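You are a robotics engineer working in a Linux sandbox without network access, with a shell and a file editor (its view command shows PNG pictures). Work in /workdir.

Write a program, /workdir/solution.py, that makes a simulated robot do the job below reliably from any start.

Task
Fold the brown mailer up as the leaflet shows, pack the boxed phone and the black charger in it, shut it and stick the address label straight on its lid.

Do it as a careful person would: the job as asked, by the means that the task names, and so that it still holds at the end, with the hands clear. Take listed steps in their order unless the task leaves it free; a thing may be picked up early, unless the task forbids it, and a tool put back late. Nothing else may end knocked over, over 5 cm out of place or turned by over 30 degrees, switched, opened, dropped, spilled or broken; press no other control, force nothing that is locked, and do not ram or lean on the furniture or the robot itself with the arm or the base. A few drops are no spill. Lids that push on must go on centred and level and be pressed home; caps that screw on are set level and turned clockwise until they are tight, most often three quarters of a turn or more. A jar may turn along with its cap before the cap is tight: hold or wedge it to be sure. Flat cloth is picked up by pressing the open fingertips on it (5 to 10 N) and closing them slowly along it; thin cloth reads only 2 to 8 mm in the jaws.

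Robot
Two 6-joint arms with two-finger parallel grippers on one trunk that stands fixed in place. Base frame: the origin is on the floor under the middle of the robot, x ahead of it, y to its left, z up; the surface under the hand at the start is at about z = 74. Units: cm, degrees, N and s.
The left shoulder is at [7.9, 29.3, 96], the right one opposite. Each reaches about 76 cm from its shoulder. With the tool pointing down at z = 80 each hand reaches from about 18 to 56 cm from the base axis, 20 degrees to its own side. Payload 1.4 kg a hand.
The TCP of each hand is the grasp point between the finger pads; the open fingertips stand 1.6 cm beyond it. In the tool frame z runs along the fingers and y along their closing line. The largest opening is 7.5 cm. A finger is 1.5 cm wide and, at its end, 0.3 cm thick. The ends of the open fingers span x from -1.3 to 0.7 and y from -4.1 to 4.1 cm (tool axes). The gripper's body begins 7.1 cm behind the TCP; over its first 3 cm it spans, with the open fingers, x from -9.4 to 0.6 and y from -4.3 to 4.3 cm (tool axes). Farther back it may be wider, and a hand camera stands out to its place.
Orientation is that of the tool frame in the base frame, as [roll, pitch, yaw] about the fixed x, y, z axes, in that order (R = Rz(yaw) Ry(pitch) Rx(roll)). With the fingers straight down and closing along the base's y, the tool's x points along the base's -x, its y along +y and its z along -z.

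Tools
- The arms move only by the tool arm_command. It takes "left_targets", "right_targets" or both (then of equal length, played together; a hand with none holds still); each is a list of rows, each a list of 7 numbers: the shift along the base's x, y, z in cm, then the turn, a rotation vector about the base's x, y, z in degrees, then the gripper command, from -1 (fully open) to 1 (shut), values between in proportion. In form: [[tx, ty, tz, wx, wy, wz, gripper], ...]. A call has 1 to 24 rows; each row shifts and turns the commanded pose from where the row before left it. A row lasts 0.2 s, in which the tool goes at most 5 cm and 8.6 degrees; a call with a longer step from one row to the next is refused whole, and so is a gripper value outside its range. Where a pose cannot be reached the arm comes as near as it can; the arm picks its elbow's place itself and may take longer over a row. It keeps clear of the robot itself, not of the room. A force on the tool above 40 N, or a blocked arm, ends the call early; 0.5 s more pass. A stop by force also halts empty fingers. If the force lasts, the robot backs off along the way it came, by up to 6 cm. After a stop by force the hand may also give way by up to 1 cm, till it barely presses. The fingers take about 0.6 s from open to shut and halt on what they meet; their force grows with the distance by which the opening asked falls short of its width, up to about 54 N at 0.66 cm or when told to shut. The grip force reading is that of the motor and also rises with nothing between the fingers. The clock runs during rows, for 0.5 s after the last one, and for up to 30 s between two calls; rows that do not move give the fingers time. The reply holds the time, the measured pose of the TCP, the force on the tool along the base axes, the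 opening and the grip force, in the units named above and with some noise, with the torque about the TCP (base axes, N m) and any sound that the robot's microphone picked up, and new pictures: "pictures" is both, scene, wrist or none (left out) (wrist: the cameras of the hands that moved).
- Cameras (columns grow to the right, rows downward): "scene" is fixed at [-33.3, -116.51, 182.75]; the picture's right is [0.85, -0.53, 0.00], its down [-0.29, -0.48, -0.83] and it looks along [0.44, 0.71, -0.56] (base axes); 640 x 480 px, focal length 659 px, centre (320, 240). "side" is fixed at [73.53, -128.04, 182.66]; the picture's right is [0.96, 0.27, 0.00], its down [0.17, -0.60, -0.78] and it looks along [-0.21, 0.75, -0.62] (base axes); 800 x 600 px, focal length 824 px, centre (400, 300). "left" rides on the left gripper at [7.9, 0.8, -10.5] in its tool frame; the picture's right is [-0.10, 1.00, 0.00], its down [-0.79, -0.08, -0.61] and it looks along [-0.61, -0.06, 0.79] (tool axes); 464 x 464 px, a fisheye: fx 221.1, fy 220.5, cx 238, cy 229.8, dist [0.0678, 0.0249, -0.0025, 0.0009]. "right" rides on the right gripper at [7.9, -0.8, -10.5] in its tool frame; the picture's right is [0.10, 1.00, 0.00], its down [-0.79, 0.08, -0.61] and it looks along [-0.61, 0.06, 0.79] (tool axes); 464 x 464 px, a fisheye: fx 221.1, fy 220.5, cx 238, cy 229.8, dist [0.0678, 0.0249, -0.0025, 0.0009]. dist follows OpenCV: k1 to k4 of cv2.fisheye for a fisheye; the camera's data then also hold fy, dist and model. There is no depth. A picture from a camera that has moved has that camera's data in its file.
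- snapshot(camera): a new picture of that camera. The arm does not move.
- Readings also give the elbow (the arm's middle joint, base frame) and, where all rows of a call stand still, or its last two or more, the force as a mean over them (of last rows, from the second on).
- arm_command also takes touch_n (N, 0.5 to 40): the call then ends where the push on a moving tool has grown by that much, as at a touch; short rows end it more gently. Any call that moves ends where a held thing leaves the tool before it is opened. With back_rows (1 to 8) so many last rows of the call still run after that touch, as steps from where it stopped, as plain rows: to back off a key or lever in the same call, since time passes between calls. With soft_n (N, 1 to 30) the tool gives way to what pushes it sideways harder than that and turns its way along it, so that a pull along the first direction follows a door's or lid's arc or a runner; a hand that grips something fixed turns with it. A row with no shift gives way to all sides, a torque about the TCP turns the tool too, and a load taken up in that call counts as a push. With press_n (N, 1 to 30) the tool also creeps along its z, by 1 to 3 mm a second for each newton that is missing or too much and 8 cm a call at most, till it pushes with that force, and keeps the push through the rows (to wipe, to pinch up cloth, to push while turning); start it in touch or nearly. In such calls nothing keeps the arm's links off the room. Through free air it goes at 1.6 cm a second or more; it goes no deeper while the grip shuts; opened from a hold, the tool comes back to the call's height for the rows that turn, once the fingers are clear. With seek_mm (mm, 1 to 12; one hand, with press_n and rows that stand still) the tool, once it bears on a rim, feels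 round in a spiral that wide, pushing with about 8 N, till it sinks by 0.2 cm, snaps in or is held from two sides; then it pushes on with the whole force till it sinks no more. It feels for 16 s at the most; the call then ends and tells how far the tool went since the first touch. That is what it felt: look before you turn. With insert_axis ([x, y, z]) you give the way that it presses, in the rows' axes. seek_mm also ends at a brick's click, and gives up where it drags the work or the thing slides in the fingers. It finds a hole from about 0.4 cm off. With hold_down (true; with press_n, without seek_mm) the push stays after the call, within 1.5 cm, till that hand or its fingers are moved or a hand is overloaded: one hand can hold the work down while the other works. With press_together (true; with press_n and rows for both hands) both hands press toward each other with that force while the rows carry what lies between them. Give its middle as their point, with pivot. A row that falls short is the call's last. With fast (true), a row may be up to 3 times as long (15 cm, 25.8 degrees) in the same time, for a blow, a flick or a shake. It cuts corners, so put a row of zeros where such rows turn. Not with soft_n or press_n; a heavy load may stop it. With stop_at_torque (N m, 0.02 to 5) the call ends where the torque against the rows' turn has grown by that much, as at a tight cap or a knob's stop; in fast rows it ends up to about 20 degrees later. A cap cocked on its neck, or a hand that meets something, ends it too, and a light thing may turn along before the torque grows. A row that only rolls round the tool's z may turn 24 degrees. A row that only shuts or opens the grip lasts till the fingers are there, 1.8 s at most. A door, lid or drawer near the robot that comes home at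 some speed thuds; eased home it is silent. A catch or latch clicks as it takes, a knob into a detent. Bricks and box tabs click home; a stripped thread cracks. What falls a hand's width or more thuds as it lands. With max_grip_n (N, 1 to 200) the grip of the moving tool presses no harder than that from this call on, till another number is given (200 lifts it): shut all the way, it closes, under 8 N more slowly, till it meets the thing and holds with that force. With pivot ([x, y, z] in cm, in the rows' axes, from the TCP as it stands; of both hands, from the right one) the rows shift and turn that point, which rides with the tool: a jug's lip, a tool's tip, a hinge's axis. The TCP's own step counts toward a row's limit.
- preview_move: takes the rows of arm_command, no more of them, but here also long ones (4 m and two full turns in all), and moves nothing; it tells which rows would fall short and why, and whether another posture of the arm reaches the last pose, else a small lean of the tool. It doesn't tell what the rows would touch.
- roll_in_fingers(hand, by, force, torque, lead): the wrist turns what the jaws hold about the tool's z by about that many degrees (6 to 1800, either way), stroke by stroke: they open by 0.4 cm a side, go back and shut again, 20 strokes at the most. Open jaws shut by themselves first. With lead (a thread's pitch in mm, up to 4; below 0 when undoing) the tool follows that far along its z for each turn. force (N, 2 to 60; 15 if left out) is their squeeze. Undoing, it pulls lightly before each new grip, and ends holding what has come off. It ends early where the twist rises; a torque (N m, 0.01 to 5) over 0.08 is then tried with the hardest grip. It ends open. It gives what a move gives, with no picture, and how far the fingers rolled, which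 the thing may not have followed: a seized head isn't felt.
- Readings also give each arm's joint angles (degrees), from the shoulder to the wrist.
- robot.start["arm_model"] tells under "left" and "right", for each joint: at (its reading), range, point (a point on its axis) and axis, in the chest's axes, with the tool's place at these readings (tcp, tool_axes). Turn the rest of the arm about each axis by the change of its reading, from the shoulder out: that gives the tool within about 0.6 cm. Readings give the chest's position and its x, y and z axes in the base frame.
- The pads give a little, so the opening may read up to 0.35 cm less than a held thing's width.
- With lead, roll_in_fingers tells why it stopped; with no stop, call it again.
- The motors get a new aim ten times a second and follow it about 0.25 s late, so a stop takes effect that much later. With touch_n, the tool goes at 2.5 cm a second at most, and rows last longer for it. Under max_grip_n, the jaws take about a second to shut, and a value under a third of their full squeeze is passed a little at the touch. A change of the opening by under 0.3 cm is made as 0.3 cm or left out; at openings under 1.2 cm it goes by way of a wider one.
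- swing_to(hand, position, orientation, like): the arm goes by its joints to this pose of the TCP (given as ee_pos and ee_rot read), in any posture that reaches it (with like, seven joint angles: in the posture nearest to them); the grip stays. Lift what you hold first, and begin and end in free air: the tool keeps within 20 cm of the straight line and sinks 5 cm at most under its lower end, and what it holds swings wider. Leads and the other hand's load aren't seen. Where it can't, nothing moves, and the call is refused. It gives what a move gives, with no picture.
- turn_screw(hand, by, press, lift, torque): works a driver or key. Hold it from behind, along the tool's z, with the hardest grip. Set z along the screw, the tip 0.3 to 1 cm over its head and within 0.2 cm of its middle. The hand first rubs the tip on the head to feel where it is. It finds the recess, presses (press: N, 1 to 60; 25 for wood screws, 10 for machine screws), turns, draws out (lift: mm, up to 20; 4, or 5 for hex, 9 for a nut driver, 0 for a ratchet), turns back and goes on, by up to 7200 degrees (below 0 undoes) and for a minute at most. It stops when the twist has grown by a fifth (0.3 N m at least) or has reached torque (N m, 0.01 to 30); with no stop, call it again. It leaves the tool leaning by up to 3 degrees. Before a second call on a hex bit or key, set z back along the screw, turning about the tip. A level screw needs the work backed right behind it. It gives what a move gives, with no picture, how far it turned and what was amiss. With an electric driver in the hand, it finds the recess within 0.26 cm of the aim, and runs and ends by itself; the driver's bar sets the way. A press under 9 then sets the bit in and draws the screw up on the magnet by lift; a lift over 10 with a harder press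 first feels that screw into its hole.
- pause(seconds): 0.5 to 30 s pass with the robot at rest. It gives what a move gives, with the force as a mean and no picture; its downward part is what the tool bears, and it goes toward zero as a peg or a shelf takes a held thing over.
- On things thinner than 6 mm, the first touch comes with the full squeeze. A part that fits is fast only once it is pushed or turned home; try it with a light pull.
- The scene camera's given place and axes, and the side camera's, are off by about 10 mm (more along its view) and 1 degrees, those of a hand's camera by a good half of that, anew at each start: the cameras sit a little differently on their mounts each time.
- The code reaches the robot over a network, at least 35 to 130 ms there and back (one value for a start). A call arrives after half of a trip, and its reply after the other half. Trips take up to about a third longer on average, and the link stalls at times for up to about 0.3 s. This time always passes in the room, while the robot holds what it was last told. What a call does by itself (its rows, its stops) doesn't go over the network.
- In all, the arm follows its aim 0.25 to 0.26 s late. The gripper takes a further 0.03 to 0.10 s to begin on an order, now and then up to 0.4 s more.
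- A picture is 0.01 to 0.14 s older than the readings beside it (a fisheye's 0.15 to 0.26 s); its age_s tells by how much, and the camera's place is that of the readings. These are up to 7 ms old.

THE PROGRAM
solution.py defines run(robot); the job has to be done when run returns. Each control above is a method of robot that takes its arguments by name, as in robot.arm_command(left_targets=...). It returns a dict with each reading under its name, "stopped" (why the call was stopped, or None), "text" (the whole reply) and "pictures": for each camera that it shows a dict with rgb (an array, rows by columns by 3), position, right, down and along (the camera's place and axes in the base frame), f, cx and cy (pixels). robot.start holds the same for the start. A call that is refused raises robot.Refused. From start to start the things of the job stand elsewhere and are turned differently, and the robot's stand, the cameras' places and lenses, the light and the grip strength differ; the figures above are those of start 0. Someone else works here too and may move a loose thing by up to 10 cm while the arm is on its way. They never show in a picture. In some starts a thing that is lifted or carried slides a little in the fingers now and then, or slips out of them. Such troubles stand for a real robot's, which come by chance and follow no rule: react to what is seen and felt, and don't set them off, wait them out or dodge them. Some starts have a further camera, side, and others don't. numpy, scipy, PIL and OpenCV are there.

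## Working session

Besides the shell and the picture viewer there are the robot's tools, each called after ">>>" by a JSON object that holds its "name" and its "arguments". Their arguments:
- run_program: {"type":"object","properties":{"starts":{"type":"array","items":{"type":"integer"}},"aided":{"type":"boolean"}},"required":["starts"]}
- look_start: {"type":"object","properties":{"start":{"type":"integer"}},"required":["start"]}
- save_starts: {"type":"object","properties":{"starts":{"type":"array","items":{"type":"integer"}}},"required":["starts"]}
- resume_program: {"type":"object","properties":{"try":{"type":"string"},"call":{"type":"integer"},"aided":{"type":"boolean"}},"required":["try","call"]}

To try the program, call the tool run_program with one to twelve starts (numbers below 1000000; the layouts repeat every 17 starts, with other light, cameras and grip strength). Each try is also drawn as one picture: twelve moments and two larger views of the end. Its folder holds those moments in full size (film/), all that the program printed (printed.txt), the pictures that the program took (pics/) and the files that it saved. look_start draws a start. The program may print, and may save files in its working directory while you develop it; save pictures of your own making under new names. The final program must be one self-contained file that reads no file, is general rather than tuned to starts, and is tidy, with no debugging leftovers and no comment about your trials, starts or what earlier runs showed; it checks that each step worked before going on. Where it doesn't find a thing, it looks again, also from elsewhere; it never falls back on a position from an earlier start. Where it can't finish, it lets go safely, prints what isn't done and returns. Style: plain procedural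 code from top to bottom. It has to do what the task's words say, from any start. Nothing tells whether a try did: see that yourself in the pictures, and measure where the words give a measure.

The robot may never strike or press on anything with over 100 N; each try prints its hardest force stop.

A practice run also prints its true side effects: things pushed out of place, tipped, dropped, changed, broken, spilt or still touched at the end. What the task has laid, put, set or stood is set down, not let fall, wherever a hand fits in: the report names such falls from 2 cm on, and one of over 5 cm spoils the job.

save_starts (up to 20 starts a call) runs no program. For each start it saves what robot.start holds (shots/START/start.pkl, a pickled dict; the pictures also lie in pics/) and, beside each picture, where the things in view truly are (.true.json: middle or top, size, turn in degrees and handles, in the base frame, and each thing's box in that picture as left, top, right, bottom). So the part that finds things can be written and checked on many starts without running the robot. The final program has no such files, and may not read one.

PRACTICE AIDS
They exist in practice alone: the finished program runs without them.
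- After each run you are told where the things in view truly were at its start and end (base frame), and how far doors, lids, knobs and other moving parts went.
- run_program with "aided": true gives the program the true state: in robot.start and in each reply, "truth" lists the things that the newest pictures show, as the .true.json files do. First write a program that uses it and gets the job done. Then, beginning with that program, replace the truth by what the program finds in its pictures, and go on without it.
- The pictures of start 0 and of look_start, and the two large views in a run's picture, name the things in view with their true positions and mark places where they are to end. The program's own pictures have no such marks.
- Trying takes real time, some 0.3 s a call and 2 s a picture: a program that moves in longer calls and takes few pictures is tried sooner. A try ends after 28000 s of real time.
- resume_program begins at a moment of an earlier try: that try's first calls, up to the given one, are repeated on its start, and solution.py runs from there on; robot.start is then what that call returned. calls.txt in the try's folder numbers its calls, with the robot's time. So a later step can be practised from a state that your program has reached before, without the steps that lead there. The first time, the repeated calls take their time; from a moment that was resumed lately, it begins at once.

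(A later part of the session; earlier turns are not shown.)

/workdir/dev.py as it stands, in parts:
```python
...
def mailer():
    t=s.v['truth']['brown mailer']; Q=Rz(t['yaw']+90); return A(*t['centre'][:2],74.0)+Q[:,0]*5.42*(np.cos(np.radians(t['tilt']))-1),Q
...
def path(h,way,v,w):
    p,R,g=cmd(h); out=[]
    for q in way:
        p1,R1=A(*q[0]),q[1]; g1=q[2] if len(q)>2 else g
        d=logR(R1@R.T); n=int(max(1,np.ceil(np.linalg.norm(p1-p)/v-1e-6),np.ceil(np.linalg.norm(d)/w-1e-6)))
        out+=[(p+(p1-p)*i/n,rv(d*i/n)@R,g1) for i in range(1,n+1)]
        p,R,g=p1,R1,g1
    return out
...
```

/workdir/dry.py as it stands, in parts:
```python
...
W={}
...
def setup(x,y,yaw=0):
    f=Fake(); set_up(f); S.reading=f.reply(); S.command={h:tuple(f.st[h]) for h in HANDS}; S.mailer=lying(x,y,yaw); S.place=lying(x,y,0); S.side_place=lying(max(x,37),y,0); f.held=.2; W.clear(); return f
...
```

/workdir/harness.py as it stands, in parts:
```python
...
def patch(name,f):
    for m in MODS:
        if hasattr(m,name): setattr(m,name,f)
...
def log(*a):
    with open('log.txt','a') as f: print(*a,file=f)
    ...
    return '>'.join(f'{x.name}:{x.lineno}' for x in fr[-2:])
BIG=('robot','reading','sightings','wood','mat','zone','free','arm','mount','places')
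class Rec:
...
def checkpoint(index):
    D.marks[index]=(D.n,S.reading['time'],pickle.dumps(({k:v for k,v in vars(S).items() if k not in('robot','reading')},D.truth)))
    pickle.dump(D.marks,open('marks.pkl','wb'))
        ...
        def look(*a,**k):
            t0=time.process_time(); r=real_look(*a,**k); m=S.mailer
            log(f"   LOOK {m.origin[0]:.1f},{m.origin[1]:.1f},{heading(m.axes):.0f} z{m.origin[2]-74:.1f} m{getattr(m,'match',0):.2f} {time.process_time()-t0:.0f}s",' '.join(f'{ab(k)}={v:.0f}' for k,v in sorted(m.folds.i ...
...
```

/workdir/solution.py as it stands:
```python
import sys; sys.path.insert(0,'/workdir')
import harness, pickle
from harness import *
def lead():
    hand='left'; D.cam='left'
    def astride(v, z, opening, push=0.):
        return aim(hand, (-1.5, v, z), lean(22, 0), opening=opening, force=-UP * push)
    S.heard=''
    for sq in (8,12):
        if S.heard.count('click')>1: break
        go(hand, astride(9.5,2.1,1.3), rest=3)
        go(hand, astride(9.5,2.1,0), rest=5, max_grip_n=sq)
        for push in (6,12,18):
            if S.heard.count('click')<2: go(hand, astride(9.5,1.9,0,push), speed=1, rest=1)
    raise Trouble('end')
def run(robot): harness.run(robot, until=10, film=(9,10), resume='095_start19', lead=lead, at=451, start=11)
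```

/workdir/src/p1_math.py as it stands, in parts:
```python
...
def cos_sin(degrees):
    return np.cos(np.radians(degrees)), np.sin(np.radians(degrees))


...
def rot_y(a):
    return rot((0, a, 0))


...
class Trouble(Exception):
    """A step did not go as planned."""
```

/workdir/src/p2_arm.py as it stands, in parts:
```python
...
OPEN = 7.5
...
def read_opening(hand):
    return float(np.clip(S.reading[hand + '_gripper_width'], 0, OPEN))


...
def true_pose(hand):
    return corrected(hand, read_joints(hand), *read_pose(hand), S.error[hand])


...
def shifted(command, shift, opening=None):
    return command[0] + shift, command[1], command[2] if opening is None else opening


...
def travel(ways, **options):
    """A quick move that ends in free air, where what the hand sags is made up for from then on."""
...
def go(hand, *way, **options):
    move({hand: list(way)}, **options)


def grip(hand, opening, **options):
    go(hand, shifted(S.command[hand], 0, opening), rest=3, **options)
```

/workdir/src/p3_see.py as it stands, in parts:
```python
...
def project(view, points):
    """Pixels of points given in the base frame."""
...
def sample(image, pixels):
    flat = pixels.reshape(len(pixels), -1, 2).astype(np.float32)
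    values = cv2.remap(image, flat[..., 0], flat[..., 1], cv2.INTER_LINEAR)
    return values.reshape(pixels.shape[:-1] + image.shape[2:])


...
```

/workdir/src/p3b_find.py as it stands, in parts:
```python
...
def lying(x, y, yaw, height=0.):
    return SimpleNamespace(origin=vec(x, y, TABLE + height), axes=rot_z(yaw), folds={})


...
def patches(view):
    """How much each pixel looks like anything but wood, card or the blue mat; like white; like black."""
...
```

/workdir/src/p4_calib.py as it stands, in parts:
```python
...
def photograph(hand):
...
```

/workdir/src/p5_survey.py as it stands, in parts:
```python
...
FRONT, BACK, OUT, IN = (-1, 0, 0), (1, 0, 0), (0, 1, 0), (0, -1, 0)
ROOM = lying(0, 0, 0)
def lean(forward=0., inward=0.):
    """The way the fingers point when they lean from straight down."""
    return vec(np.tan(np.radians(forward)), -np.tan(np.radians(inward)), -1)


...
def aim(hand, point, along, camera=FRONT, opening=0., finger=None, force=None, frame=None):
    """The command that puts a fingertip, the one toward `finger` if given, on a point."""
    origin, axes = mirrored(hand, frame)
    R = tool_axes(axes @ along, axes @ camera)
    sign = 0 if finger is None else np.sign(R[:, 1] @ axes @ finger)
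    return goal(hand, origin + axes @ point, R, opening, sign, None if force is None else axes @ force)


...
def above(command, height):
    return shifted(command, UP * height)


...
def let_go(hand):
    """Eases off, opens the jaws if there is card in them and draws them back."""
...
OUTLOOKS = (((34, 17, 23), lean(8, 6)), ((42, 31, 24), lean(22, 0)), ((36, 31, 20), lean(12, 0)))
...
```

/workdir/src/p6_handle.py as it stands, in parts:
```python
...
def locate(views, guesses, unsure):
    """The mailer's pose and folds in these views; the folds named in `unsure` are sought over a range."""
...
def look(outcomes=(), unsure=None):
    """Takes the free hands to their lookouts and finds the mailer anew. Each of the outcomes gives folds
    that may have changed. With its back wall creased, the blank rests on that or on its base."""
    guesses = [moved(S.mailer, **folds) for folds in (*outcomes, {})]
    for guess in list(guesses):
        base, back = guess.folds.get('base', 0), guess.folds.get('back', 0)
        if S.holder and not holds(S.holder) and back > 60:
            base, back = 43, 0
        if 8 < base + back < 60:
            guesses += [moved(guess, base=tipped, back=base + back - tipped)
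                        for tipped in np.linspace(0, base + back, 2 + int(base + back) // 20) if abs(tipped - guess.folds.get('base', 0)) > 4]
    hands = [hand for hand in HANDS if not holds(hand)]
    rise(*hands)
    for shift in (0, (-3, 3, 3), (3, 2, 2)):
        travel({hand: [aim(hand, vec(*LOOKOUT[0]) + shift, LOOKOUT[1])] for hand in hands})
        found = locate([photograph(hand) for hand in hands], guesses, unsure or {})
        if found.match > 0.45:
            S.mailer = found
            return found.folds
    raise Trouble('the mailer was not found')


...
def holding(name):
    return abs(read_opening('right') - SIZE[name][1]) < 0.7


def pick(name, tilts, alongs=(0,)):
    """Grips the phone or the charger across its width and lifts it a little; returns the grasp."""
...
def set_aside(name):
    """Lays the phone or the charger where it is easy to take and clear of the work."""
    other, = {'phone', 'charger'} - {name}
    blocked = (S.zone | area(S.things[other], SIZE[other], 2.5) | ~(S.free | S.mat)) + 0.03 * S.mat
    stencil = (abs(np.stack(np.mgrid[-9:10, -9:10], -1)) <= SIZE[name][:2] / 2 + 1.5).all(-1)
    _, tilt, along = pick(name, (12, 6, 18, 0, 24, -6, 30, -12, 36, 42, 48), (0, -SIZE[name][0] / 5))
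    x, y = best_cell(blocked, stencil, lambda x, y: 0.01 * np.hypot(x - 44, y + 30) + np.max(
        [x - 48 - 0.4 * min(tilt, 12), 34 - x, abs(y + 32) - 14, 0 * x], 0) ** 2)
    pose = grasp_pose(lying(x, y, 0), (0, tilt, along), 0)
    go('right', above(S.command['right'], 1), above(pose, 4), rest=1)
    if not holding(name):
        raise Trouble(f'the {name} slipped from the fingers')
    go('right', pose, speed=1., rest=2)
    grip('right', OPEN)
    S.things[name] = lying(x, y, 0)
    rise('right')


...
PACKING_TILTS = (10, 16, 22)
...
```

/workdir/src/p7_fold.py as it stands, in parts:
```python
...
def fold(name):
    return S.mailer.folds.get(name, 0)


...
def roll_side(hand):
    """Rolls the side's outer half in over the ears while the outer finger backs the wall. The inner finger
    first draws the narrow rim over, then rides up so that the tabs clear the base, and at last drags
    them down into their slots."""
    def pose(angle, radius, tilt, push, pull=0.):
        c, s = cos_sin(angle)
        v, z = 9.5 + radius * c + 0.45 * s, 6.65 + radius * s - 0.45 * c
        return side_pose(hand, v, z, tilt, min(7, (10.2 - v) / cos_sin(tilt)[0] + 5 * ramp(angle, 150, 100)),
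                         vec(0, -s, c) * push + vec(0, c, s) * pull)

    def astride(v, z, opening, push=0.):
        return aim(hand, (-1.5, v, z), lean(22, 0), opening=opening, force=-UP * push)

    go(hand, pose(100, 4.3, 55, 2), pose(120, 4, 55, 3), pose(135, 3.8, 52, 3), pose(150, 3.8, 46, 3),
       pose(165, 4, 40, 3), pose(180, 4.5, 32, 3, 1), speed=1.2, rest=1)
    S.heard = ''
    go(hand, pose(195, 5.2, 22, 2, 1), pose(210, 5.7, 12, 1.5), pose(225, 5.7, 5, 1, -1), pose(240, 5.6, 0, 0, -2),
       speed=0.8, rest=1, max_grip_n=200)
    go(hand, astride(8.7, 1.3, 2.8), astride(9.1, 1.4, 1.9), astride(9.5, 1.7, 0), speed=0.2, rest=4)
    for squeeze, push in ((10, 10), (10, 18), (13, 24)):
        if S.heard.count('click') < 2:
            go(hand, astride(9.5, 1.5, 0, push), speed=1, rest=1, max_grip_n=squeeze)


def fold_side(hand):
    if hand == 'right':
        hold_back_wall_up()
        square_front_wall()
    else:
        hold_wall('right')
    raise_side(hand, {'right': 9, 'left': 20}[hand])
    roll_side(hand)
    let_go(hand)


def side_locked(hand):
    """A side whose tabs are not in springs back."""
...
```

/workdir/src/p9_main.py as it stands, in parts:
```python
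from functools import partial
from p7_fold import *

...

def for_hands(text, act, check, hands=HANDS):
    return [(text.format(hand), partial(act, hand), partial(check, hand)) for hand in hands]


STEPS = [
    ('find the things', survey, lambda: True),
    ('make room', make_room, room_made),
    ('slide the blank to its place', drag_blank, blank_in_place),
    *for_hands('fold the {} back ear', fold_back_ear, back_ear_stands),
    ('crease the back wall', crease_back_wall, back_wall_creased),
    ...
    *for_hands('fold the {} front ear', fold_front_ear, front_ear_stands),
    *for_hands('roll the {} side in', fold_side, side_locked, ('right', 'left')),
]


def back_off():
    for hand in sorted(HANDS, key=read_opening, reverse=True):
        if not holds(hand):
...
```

```bash
cd /workdir; for r in 075 077 078 079; do echo "== $r"; cat runs/${r}_start0/solution.py; done; cat tmp/l.sh tmp/g.sh tmp/v.py tmp/rv.py dry.py
```

```text
== 075
import sys; sys.path.insert(0,'/workdir')
from steps import *
def run(robot):
    init(robot); h='left'; c=A(35.1,44.9,81.5); Q=Rz(-8)
    def P(p,dz=0,du=0,w=0,t=(0,0,0)):
        R=rv(Q@A(*t))@Q@Ry(p)@Rz(15)@tool((1,0,0),(0,-1,0)); co,n=cs(p); return c+Q@A(-1.53-1.5*co+du,-2,1.5*n+dz)-R[:,2]*1.6,R,G(w)
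    def state(say):
        r=s.last; take(robot.snapshot(camera='side')); t=s.v['truth']['address label']; f=s.v['truth']['label feeder']
        print(say,'F',A(*r[h+'_contact_force']).round(0),A(*r[h+'_torque']).round(1),t['centre'],t['yaw'],t['foot_top_z'],f['centre'],f['tilt'],r[h+'_gripper_width'],r.get('heard'))
        return t['foot_top_z'][1]>85 or t['foot_top_z'][0]>82
    go(h,P(40,1.9,.4),hold=1); state('a')
    take(robot.pause(seconds=15))
    if state('15s'): return
    for t in ((-12,0,0),(-25,0,0),(12,0,0),(25,0,0),(0,0,-15),(0,0,15)):
        go(h,P(40,1.7,.3,t=t),hold=2)
        if state(str(t)): break
== 077
import sys; sys.path.insert(0,'/workdir')
from steps import *
def run(robot):
    init(robot); h='left'; setM(); o,Q=frame(); Q=Q@Rz(-30)
    snap('side'); lab()
    for i in range(3): take(robot.pause(seconds=.5+i*i)); snap(h); lab()
    def P(p,dz=0,du=0,dv=0,w=0):
        R=Q@Ry(p)@Rz(15)@tool((1,0,0),(0,-1,0)); return o+Q@A(-3.2+du,-2+dv,6.8+dz)-R[:,2]*1.6,R,G(w)
    go(h,[P(35,10,5,25),P(35,7)],v=3,hold=1); snap(h); lab()
    for dz in (5,4,3,2,1.2,.7):
        go(h,P(35,dz),v=1,hold=1); snap(h); lab()
    go(h,P(35,.7,w=3),v=1,hold=3); snap(h); lab()
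    go(h,P(35,.7,-3,w=3),v=.5,hold=1,say='back'); snap(h); lab()
    go(h,P(35,6,-3,w=3),v=2,hold=1); snap(h); lab(); snap('side','end')
== 078
import sys; sys.path.insert(0,'/workdir')
from steps import *
def run(robot):
    init(robot); h='left'; o,Q=frame(); Q=Q@Rz(-30)
    def P(p,dz=0,du=0,dv=0,w=0):
        R=Q@Ry(p)@Rz(15)@tool((1,0,0),(0,-1,0)); return o+Q@A(-3.2+du,-2+dv,6.8+dz)-R[:,2]*1.6,R,G(w)
    g='right'; E=lambda z,F=None,u=1.8,v=0:T(g,(u,v,z),Z(-8,32),x=(1,0,0) if 0 else O,F=F)
    go(g,[E(16,v=10),E(9)],v=4,w=8,hold=1); snap(g); lab()
    go(g,[E(6.7),E(6.7,(0,0,-6))],v=.6,hold=2,say='pin'); snap(g); lab()
    go(h,P(35,.7,w=1.5),v=1,hold=3); snap(g); lab()
    for du in (-1,-2,-3,-3.7):
        go(h,P(35,.7,du,w=1.5),v=.4,hold=1,say='back'); snap(g); lab()
    go(h,P(45,6,-4,w=3),v=2,hold=1); snap(g); lab()
    go(g,[E(6.7),E(11)],v=.6,hold=1); snap(g); lab(); snap('side','end')
== 079
import sys; sys.path.insert(0,'/workdir')
from steps import *
def run(robot):
    init(robot); h='left'
    p,R=meas(h); go(h,[(p+A(0,2,6),R,G(1.5)),(p+A(4,25,12),R,G(1.5))],v=3)
    g='right'; E=lambda z,F=None,u=1.8,v=0:T(g,(u,v,z),Z(8,22),x=O,F=F)
    go(g,[E(6.7),E(10)],v=.6,hold=1); snap(g); lab()
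    take(robot.pause(seconds=3)); snap(g); lab()
    for u,v in ((0,0),(-3,0),(-2,3),(-2,-3),(2,3),(2,-3)):
        go(g,[E(8.5,u=u,v=v),E(6.7,u=u,v=v)],v=2); go(g,E(6.7,(0,0,-8),u,v),v=1,hold=2,say='p'); go(g,[E(6.7,u=u,v=v),E(9,u=u,v=v)],v=1.5); snap(g); lab()
    go(g,[E(6.7,u=0),E(6.7,(0,0,-3),0),E(6.7,(0,0,-3),0,5)],v=.7,hold=1,say='wipe'); go(g,E(11,u=0,v=4)); snap(g); lab(); snap('side','end')
#!/bin/bash
# compact log summary: l.sh RUNprefix
for d in /workdir/runs/$1*; do echo "-- $(basename $d)"; grep -E '^==|LOOK|rouble|TROUBLE|STOP|SHORT|NOTE' $d/log.txt | sed 's/  */ /g' | cut -c1-${2:-230}; done
#!/bin/bash
# g.sh RUN from to : compact film log
sed 's/  */ /g; s/\[ /[/g; s/ [a-z_]*:[0-9]*>/ /; s/(row [0-9]*: the arm would/(/' /workdir/runs/$1*/log.txt | sed -n ${2:-1},${3:-999}p | cut -c1-${4:-220}
# usage: v.py run cam cols scale [from to] [crop x0 y0 x1 y1]
import glob,cv2,sys,os
sys.path.insert(0,'/workdir/tmp')
from mont import mont
a=sys.argv
d=glob.glob(f'/workdir/runs/{a[1]}*')[0]
fs=sorted((f for c in a[2].split(',') for f in glob.glob(f'{d}/pics/*{c}.png')),key=lambda f:int(os.path.basename(f).split('_')[0]))
fs=[f for f in fs if not os.path.basename(f).startswith('000')]
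if len(a)>6: fs=fs[int(a[5]):int(a[6])]
ims=[]
for f in fs:
    i=cv2.imread(f)
    if i.shape[0]==464: i=i[::-1,::-1].copy()
    if len(a)>7: x0,y0,x1,y1=map(int,a[7:11]); i=i[y0:y1,x0:x1]
    ims.append(i)
print(len(fs)); mont(ims,'/workdir/tmp/a.png',int(a[3]),float(a[4]),[os.path.basename(f)[:-4] for f in fs])
# replay recorded views: for n,step,where,hand,view,mailer,truth in views(run)
import sys,pickle,glob,time; sys.path[:0]=['/workdir/src','/workdir','/workdir/tmp']
from harness import *
from mont import mont
def rdir(run): return sorted(glob.glob(f'/workdir/runs/{run}*'))[0]
def state(run,index=None):
    marks=pickle.load(open(rdir(run)+'/marks.pkl','rb')); st,T=pickle.loads(marks[max(marks) if index is None else index][2]); vars(S).update(st); return T
def records(run):
    f=open(rdir(run)+'/views.pkl','rb')
    try:
        while 1: yield pickle.load(f)
    except EOFError: return
def view_of(rec):
    n,step,wh,hand,pic,reading,err,mailer,T=rec
    S.reading=reading; S.error=err; S.robot=SimpleNamespace(snapshot=lambda camera:{'pictures':{hand:pic}}); v=photograph(hand); v.rgb=pic['rgb']; v.n=n; return v
def draw(v,m,col=(0,255,255),k=2):
    im=cv2.resize(v.rgb[...,::-1],None,fx=k,fy=k,interpolation=cv2.INTER_CUBIC)
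    _,p,h,_=placed_edges(m.origin,m.axes,m.folds,v.position)
    for a,b in zip(project(v,p-h*.5),project(v,p+h*.5)): cv2.line(im,((a+.5)*k).astype(int),((b+.5)*k).astype(int),col,1)
    return im[::-1,::-1].copy()
# offline reach / hand-hand check: python dry.py FIRST LAST  x,y ...
import sys,os,pickle,traceback
sys.path[:0]=['/workdir']; os.makedirs('/tmp/dry',exist_ok=True); os.chdir('/tmp/dry')
from harness import *
import p2_arm
from scipy.spatial.transform import Rotation as Rot
X=np.array([[0,.3,1,.7],[-1,.7,-2,1.3],[-3,1,-5,2],[7.9,0,-10.5,2.5],[-7.5,2.5,-8.5,2],[-1,2.5,-8.5,2],[-3,0,-13,3.5],[-3,0,-18,3.5],[-8,0,-12,2.5],[3,0,-13,1.5],[-3,0,-23,3.5]],float)
C=np.vstack([X[:,:3],X[:,:3]*[1,-1,1]]); RR=np.r_[X[:,3],X[:,3]]
def balls(p,R,w):
    c=C.copy(); c[:3,1]+=w/2; c[len(X):len(X)+3,1]-=w/2; return p+c@R.T
W={}
def warn(kind,val):
    fr=[x for x in traceback.extract_stack() if re.search('src/p[6-9]',x.filename) and x.name[0]!='<' and x.name not in('pose','carry_out')]
    k=(f'{fr[-1].name}:{fr[-1].lineno}',kind); W[k]=max(W.get(k,-99),round(float(val),1))
class Fake:
    Refused=Trouble
    def __init__(f):
        st=pickle.load(open('/workdir/shots/0/start.pkl','rb')); f.start=st
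        f.st={h:[vec(35,17*SIDE[h],95),tool_axes(lean(),FRONT),0.] for h in HANDS}; f.q={}
    def reply(f):
        r={'time':0,'stopped':None,'text':'','heard':'click, click'}
        for h in HANDS:
            p,R,w=f.st[h]; r.update({h+'_ee_pos':p,h+'_ee_rot':Rot.from_matrix(R).as_euler('xyz',degrees=True),h+'_contact_force':[0,0,0],h+'_gripper_width':max(w,getattr(f,'held',0)),h+'_joint angles':np.insert(f.q.get(h,S.arm[h].zero),2,0)})
        return r
    def pause(f,**k): return f.reply()
    def arm_command(f,**k):
        for i in range(max(len(k.get(h+'_targets',[])) for h in HANDS)):
            for h in HANDS:
                if h+'_targets' in k or h not in f.q:
                    r=k.get(h+'_targets',[[0]*6+[1]]*24)[i]; p,R,g=f.st[h]; f.st[h]=[p+r[:3],rot(r[3:6])@R,(1-r[6])*3.75]
                    f.q[h],e,a=real_inverse(h,*f.st[h][:2],np.zeros(3))
                    if a>2 or e>.3: warn(h[0]+' rowreach',a+10*e)
                    lo=(balls(*f.st[h])[:,2]-RR)[np.arange(22)%11>2].min()-74
                    if lo<0: warn(h[0]+' low',-lo)
            d=(np.linalg.norm(balls(*f.st['left'])[:,None]-balls(*f.st['right'])[None],axis=-1)-RR[:,None]-RR).min()
            if d<.6: warn('hands',.6-d)
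            for h in HANDS:
                P=forward(h,f.q[h])[2]; L=np.array([P[2]+(P[3]-P[2])*t for t in np.linspace(0,1,7)]+[P[4]]); g=OTHER[h]
                P=forward(g,f.q[g])[2]; B=np.vstack([balls(*f.st[g]),[P[2]+(P[3]-P[2])*t for t in np.linspace(0,1,7)],[P[4]]])
                e=(np.linalg.norm(L[:,None]-B[None],axis=-1)-4-np.r_[RR,[4]*8]).min()
                if e<3: warn('arms',3-e)
                P=forward(h,f.q[h])[2]; c=f.st[h][0]+GRIPPER[:,:3]@f.st[h][1].T; d=P[2]-P[1]; t=np.clip((c-P[1])@d/(d@d),0,1)
                e=(np.linalg.norm(c-P[1]-t[:,None]*d,axis=1)-GRIPPER[:,3]-3.8).min()
                if e<1.5: warn(h[0]+' upperarm',1.5-e)
        return f.reply()
real_inverse=p2_arm.inverse; real_off=p2_arm.off_the_stand
def inv(h,*a):
    q,e,l=real_inverse(h,*a)
    if l>1: warn(h[0]+' lean',l)
    return q,e,l
def off(c):
    o=real_off(c)
    if apart(c,o)[1]>1: warn('stand',apart(c,o)[1])
    return o
patch('inverse',inv); patch('off_the_stand',off); patch('photograph',lambda h:None)
def loc(views,ms,unsure):
    m=ms[0]
    m.match=1
    if 'base' in unsure and m.folds.get('back',0)<30: m.folds.update(base=17,back=0)
    return m
patch('locate',loc)
def setup(x,y,yaw=0):
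    f=Fake(); set_up(f); S.reading=f.reply(); S.command={h:tuple(f.st[h]) for h in HANDS}; S.mailer=lying(x,y,yaw); S.place=lying(x,y,0); S.side_place=lying(max(x,37),y,0); f.held=.2; W.clear(); return f
if __name__=='__main__':
  for a in sys.argv[3:]:
    setup(*map(float,a.split(','))); i0=int(sys.argv[1])
    if i0>5: S.mailer.folds.update(base=17,back=0,front=85*(i0>6))
    for name,act,check in M.STEPS[i0:int(sys.argv[2])+1]:
        try: act(); check()
        except Trouble as e: print(a,name,'TROUBLE',e)
    print(a,'; '.join(f'{k[0]} {k[1]} {v}' for k,v in W.items()))
```

```bash
cd /workdir; python - <<'E'
import re
p='src/p7_fold.py'; s=open(p).read()
old=s[s.index("    go(hand, astride(8.7, 1.3, 2.8), astride(9.1, 1.4, 1.9)"):s.index("def fold_side(hand):")]
new='''    for squeeze in (8, 12, 6, 14, 10):
        go(hand, astride(8.7, 1.3, 2.8), astride(9.1, 1.4, 1.9), astride(9.5, 1.7, 0), speed=0.2, rest=4, max_grip_n=200)
        if read_opening(hand) < 1.2 and S.heard.count('click') < 2:
            go(hand, astride(9.5, 2.1, 1.3), rest=3)
            go(hand, astride(9.5, 2.1, 0), rest=5, max_grip_n=squeeze)
            for push in (6, 1.6 * squeeze):
                if S.heard.count('click') < 2:
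                    go(hand, astride(9.5, 1.9, 0, push), speed=1, rest=1)
        if S.heard.count('click') > 1:
            break


'''
s=s.replace(old,new); open(p,'w').write(s)
E
tmp/g.sh 097 | tail -20; tmp/g.sh 095 | tail -12
```

```text
at 451
resumed 11 26.2
#452 L[-1.3 9.4 2.2] w1.25 g0 F[0 0 1] R[-1.4 9.5 3.7] w0.85 g59 F[-2 -1 8] M(38.1,-3.3,0,t0) bw=89 fw=88 lbe=90 lfe=90 liw=108 low=90 lwt=70 rbe=90 rfe=90 riw=101 row=90 rwt=80
#454 L[-1.3 9.5 2.2] w1.02 g7 F[0 1 1] R[-1.4 9.5 3.7] w0.85 g59 F[-1 -1 7] M(38.1,-3.3,0,t0) bw=89 fw=88 lbe=90 lfe=90 liw=110 low=90 lwt=69 rbe=90 rfe=90 riw=101 row=90 rwt=80
#456 L[-1.4 9.5 2.1] w1.00 g5 F[1 1 7] R[-1.4 9.5 3.7] w0.85 g59 F[-1 -2 6] M(38.1,-3.3,0,t0) bw=89 fw=88 lbe=90 lfe=90 liw=110 low=90 lwt=69 rbe=90 rfe=90 riw=101 row=90 rwt=80
#458 L[-1.7 9.6 1.4] w0.88 g31 F[1 -1 11] R[-1.4 9.5 3.7] w0.85 g59 F[-1 -2 7] click, click M(38.1,-3.3,0,t0) bw=89 fw=89 lbe=90 lfe=90 liw=99 low=90 lwt=81 rbe=90 rfe=90 riw=101 row=90 rwt=80
TROUBLE end run:97|lead:15
#472 raise_side:224 L[-1.4 24.4 8.7] w0.0 F[0 0 1] R[-1.2 10.5 3.6] w0.8 F[0 0 7] M(38.3,-3.6,1,t19) bw=89 fw=88 lbe=89 lfe=89 liw=64 low=52 lwt=52 rbe=90 rfe=90 riw=101 row=90 rwt=80
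#474 raise_side:225 L[-1.5 20.4 8.6] w0.0 F[0 1 1] R[-1.2 10.5 3.6] w0.8 F[1 0 7] M(38.3,-3.6,1,t19) bw=89 fw=88 lbe=89 lfe=89 liw=64 low=52 lwt=52 rbe=90 rfe=90 riw=101 row=90 rwt=80
#476 raise_side:226 L[-1.4 17.2 8.4] w0.0 F[0 0 0] R[-1.2 9.3 3.7] w0.8 F[-1 -1 5] M(38.5,-3.0,0,t0) bw=89 fw=88 lbe=89 lfe=89 liw=64 low=52 lwt=52 rbe=90 rfe=90 riw=101 row=90 rwt=80
#478 raise_side:228 L[-1.3 14.6 8.4] w6.0 F[0 0 2] R[-1.2 9.3 3.7] w0.8 F[-1 -1 5] M(38.5,-3.0,0,t0) bw=89 fw=88 lbe=89 lfe=89 liw=64 low=52 lwt=52 rbe=90 rfe=90 riw=101 row=90 rwt=80
#480 roll_side:244 L[-2.2 8.1 4.4] w6.4 F[0 3 1] R[-1.2 9.4 3.7] w0.8 F[-1 -1 7] M(38.5,-3.1,0,t0) bw=89 fw=91 lbe=92 lfe=127 liw=86 low=76 lwt=31 rbe=90 rfe=90 riw=101 row=90 rwt=80
#482 roll_side:247 L[-0.8 6.3 5.5] w5.7 F[-5 16 15] R[-0.7 11. 3.7] w0.9 F[2 -7 7] M(39.6,-4.9,-3,t1) bw=89 fw=91 lbe=92 lfe=129 liw=127 low=82 lwt=-14 rbe=90 rfe=90 riw=100 row=90 rwt=80
#484 roll_side:249 L[-0.6 6.3 5.2] w5.3 F[-4 4 18] R[-0.7 10.9 3.7] w0.9 F[3 -6 7] M(39.6,-5.0,-3,t0) bw=89 fw=91 lbe=92 lfe=128 liw=130 low=86 lwt=-18 rbe=90 rfe=90 riw=101 row=90 rwt=79
#486 roll_side:252 L[-0.8 6.5 4.6] w5.5 F[-6 4 27] R[-0.7 10.9 3.7] w0.9 F[2 -7 6] M(39.6,-5.0,-3,t0) bw=89 fw=91 lbe=92 lfe=128 liw=118 low=86 lwt=-4 rbe=90 rfe=90 riw=101 row=90 rwt=79
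#488 roll_side:252 L[-1. 6.7 4.3] w5.5 F[-7 4 34] R[-0.7 10.9 3.7] w0.9 F[3 -6 6] M(39.6,-5.0,-3,t0) bw=89 fw=91 lbe=92 lfe=127 liw=118 low=86 lwt=-4 rbe=90 rfe=90 riw=101 row=90 rwt=79
#490 roll_side:252 L[-0.4 6. 5.2] w5.5 F[0 2 5] R[-0.5 11.2 3.7] w0.9 F[-1 -1 0] STOP stopped in row 3 (left hand): the force on the tool passed its limit at 40 N (the readings M(39.7,-5.1,-4,t0) bw=89 fw=91 lbe=92 lfe=1
Trouble trying to roll the left side in: stopped in row 3 (left hand): the force on the tool passed its limit at 40 N (the readings are from after the stop); the commanded pose is now the measured one
TROUBLE strict run:102|carry_out:55|<lambda>:78|<genexpr>:78
```

```bash
cd /workdir; cat > src/p8_pack.py <<'E'
from p7_fold import *


# ---------------------------------------------------------------- packing

def pack(name):
    """Carries the thing low to the box and lays it in, the charger on the phone. The hand leans away
    from the upright lid."""
    def pose(u, v, height, opening=0., forward=10.):
        return aim('right', (u, v, height + 0.93), lean(forward, tilt), OUT, opening)

    width = SIZE[name][1]
    floor = CARD + width * 0.08 + (SIZE['phone'][2] if name == 'charger' else 0)
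    travel({'left': [aim('left', *OUTLOOKS[-1], frame=ROOM)]})
    _, tilt, _ = pick(name, PACKING_TILTS)
    go('right', pose(-1, 22, 3, forward=0), rest=1)
    S.things[name] = lying(*true_pose('right')[0][:2], 90)
    if holding(name):
        go('right', pose(-1, 21, 9), pose(-0.5, 0, 9), rest=1)
    if not holding(name):
        raise Trouble(f'the {name} slipped from the fingers')
    go('right', pose(0.3, 0, 6.5), pose(0.9, 0, floor + 0.8), pose(0.9, 0, floor), speed=1.2, rest=2)
    grip('right', width + 0.6)
    go('right', pose(0.2, 0, 7, width + 0.6), pose(-1.5, 0, 11, width + 0.6), speed=2)


def share_inside(views, shade, height):
    """How much of the inside of the box looks white (1) or black (2) at a height."""
    u, v = np.mgrid[-4:5:0.25, -7.5:7.6:0.25]
    points = S.mailer.origin + np.dstack([u, v, np.full_like(u, height)]) @ S.mailer.axes.T
    return max(sample(patches(view)[shade] * view.open, project(view, points)).mean() for view in views)


def packed(name):
    look()
    shade, height = {'phone': (1, 2), 'charger': (2, 3)}[name]
    print(name, share_inside(S.views, 1, 2), share_inside(S.views, 2, 3))
    return share_inside(S.views, shade, height) > 0.3 * SIZE[name][0] * SIZE[name][1] / 135


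# ---------------------------------------------------------------- shutting the lid

def lid_tilt():
    return fold('back') + fold('lid') - 90


def on_lid(lid, along, off=0., v=0.):
    return vec(DEPTH, v, HEIGHT + CARD / 2) + rot_y(-lid) @ (off, 0, along)


def on_flap(lid, flap, along, off=0., v=0.):
    return on_lid(lid, LID_LENGTH, 0, v) + rot_y(-lid - flap) @ (off, 0, along)


def flap_pose(hand, lid, flap, opening=0., push=0., v=4.8):
    """Jaws round the flap, from over its free edge."""
    return aim(hand, on_flap(lid, flap, 2.8, 0, v), rot_y(-lid - flap) @ lean(0, 30), OUT, opening,
               force=rot_y(-lid) @ -UP * push)


def take_flap(hand):
    lid, flap = lid_tilt(), fold('flap')
    travel({hand: [flap_pose(hand, lid, flap + 5, 5, v=v) for v in (22, 4.8)]})
    grip(hand, 0, max_grip_n=200)
    if read_opening(hand) < 0.08:
        raise Trouble('the flap is not in the fingers')
    go(hand, flap_pose(hand, lid, flap + 5, push=4), speed=1, rest=1)


def fold_wing(hand):
    """The near finger sweeps the wing round, and the jaws pinch it flat on the lid."""
    def pose(angle, opening, push=0., radius=3.7, gap=0.7):
        c, s = cos_sin(angle)
        point = on_lid(lid, 5.85, 0.2 - radius * s + gap * c, WING_V + radius * c + gap * s)
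        return aim(hand, point, lean(0, 58), OUT, opening, FRONT, vec(-c, -s, 0) * push)

    lid, start = lid_tilt(), max(fold(hand + ' wing'), 0)
    take_flap(OTHER[hand])
    sweep = [(angle, np.interp(angle, (0, 20, 60, 80, 100, 120, 165), (2, 3, 6.5, 7, 7, 6, 2)),
              np.interp(angle, (0, 20, 100, 120, 165), (0, 1.5, 3, 3, 0))) for angle in np.linspace(start, 165, 11)]
    outside = pose(*sweep[0][:2], radius=10, gap=2.5)
    travel({hand: [above(outside, 6), outside, pose(*sweep[0][:2], gap=2.5)]})
    go(hand, *[pose(*step) for step in sweep], speed=0.9, rest=1)
    go(hand, aim(hand, on_lid(lid, 5.85, v=5), lean(0, 58), OUT), speed=0.5, rest=4)
    go(hand, pose(165, 2), pose(140, 4.5), pose(120, 6.5), pose(90, OPEN), pose(70, OPEN), pose(60, OPEN, radius=9), speed=1.5)
    let_go(OTHER[hand])


def wing_stands(hand):
    name = hand + ' wing'
    return look([{name: 92}], {name: (0, 110), 'lid': (-10, 20)})[name] > 84


def fold_flap():
    lid, flap = lid_tilt(), fold('flap')
    take_flap('right')
    go('right', *[flap_pose('right', *angles, push=4) for angles in np.linspace((lid, flap), (-12, 100), 11)[1:]], rest=1)
    go('right', *[flap_pose('right', *angles, push=2) for angles in np.linspace((-12, 100), (-3, 52), 6)[1:]], rest=1)
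    let_go('right')


def flap_folded():
    return look([{'flap': 45}], {'flap': (0, 80), 'lid': (-10, 20)})['flap'] > 30


def shut_lid():
    """The jaws straddle the crease of the flap: the near finger holds the flap in, while the far one
    brings the lid down and at last presses it home."""
    def tucking(lid, flap, tilt, opening, push=1.5, gap=0.3):
        return aim('right', on_flap(lid, flap, 4.2, gap), lean(tilt, 22 / cos_sin(tilt)[0] ** 0), OUT, opening, FRONT, -UP * push)

    def pressing(lid, tilt, opening, along, push):
        return aim('right', on_lid(lid, along, 0.3), lean(tilt, 22), OUT, opening, BACK, -UP * push)

    lid, flap = lid_tilt(), fold('flap')
    ready = tucking(lid, flap, 12, 7, 0, 1.5)
    travel({'right': [shifted(ready, vec(-3, -6, 1)), ready]})
    way = ((0, 60, 10, 7, 0), (2, 80, 7, 7, 0.3), (6, 102, 4, 6.5, 0.5), (18, 108, 4, 4.8), (32, 114, 6, 4.6),
           (46, 120, 12, 4.4), (56, 120, 18, 4.4), (63, 118, 24, 4.4))
    go('right', *[tucking(max(step[0], lid), max(step[1], flap), *step[2:]) for step in way], speed=1, rest=1)
    go('right', pressing(65, 22, 5.5, 6.4, 1.5), pressing(67, 18, OPEN, 6.4, 1.5), speed=1, rest=1)
    go('right', pressing(75, 14, OPEN, 7, 1.5), pressing(83, 10, OPEN, 7.5, 2), pressing(90, 8, OPEN, 8, 3),
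       pressing(90, 8, OPEN, 8, 9), speed=0.7, rest=2)
    go('right', pressing(90, 8, OPEN, 8, 1), pressing(70, 8, OPEN, 8, 0), pressing(40, 8, OPEN, 10, 0), speed=0.7)


def lid_shut():
    return look([{'lid': 91, 'flap': 88}, {'lid': 40, 'flap': 65}], {'lid': (0, 96), 'flap': (40, 120)})['lid'] > 85
E
sed -i 's/ \/ cos_sin(tilt)\[0\] \*\* 0), OUT/), OUT/' src/p8_pack.py
python - <<'E'
p='/workdir/src/p9_main.py'; s=open(p).read()
s=s.replace("from p7_fold import *","from p8_pack import *")
s=s.replace("def for_hands(text, act, check, hands=HANDS):\n    return [(text.format(hand), partial(act, hand), partial(check, hand)) for hand in hands]",
"def for_each(text, act, check, things=HANDS):\n    return [(text.format(thing), partial(act, thing), partial(check, thing)) for thing in things]")
s=s.replace("for_hands(","for_each(")
s=s.replace("side_locked, ('right', 'left')),\n","""side_locked, ('right', 'left')),
    *for_each('pack the {}', pack, packed, ('phone', 'charger')),
    *for_each('fold the {} wing', fold_wing, wing_stands),
    ('fold the flap', fold_flap, flap_folded),
    ('shut the lid', shut_lid, lid_shut),
""")
open(p,'w').write(s)
p='/workdir/src/p6_handle.py'; s=open(p).read()
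s=s.replace("        found = locate([photograph(hand) for hand in hands], guesses, unsure or {})\n","        S.views = [photograph(hand) for hand in hands]\n        found = locate(S.views, guesses, unsure or {})\n")
open(p,'w').write(s)
p='/workdir/harness.py'; s=open(p).read()
s=s.replace("BIG=('robot','reading',","BIG=('robot','views','reading',").replace("if k not in('robot','reading')","if k not in('robot','reading','views')")
open(p,'w').write(s)
E
cat > tmp/dry8.py <<'E'
import sys; sys.path.insert(0,'/workdir')
from dry import *
import p8_pack
for a in sys.argv[1:]:
    f=setup(*map(float,a.split(',')))
    S.mailer.folds.update(back=89,front=89); S.things={'phone':lying(46,-31,0),'charger':lying(36,-34,0)}
    patch('find',lambda n,v:SimpleNamespace(**{**vars(S.things[n]),'score':1})); patch('holding',lambda n:True); patch('share_inside',lambda *a:1)
    for name,act,check in M.STEPS[11:]:
        try: act(); check()
        except Trouble as e: print(a,name,'TROUBLE',e)
    print(a,'; '.join(f'{k[0]} {k[1]} {v}' for k,v in W.items()))
E
python tmp/dry8.py 38,-3 36,-10 42,3 36,3 42,-11 | grep -v '^phone\|^charger'
```

```text
38,-3 flap_pose:57 r lean 5.8
36,-10 fold_wing:81 r lean 1.4; flap_pose:57 r lean 9.3
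42,3 
36,3 flap_pose:57 r lean 3.4
42,-11 fold the right wing TROUBLE the right hand cannot reach [ 50. -30.  86.]
42,-11 fold_wing:81 r lean 4.6; flap_pose:57 r lean 6.4
```

```bash
cd /workdir; sed -i 's/radius=10, gap=2.5/radius=8, gap=2.5/; s/pose(60, OPEN, radius=9)/pose(60, OPEN, radius=8)/' src/p8_pack.py; cat > solution.py <<'E'
import sys; sys.path.insert(0,'/workdir')
import harness, pickle
from harness import *
def lead():
    hand='left'
    def astride(v, z, opening, push=0.):
        return aim(hand, (-1.5, v, z), lean(22, 0), opening=opening, force=-UP * push)
    S.heard=''
    go(hand, astride(9.5,2.1,1.3), rest=3)
    go(hand, astride(9.5,2.1,0), rest=5, max_grip_n=8)
    for push in (6,12.8):
        if S.heard.count('click')<2: go(hand, astride(9.5,1.9,0,push), speed=1, rest=1)
    let_go('left'); log(side_locked('left'))
def run(robot): harness.run(robot, film=(11,12,13,14,15,16), resume='095_start19', lead=lead, at=451, start=11)
E
```

```text
(no output)
```

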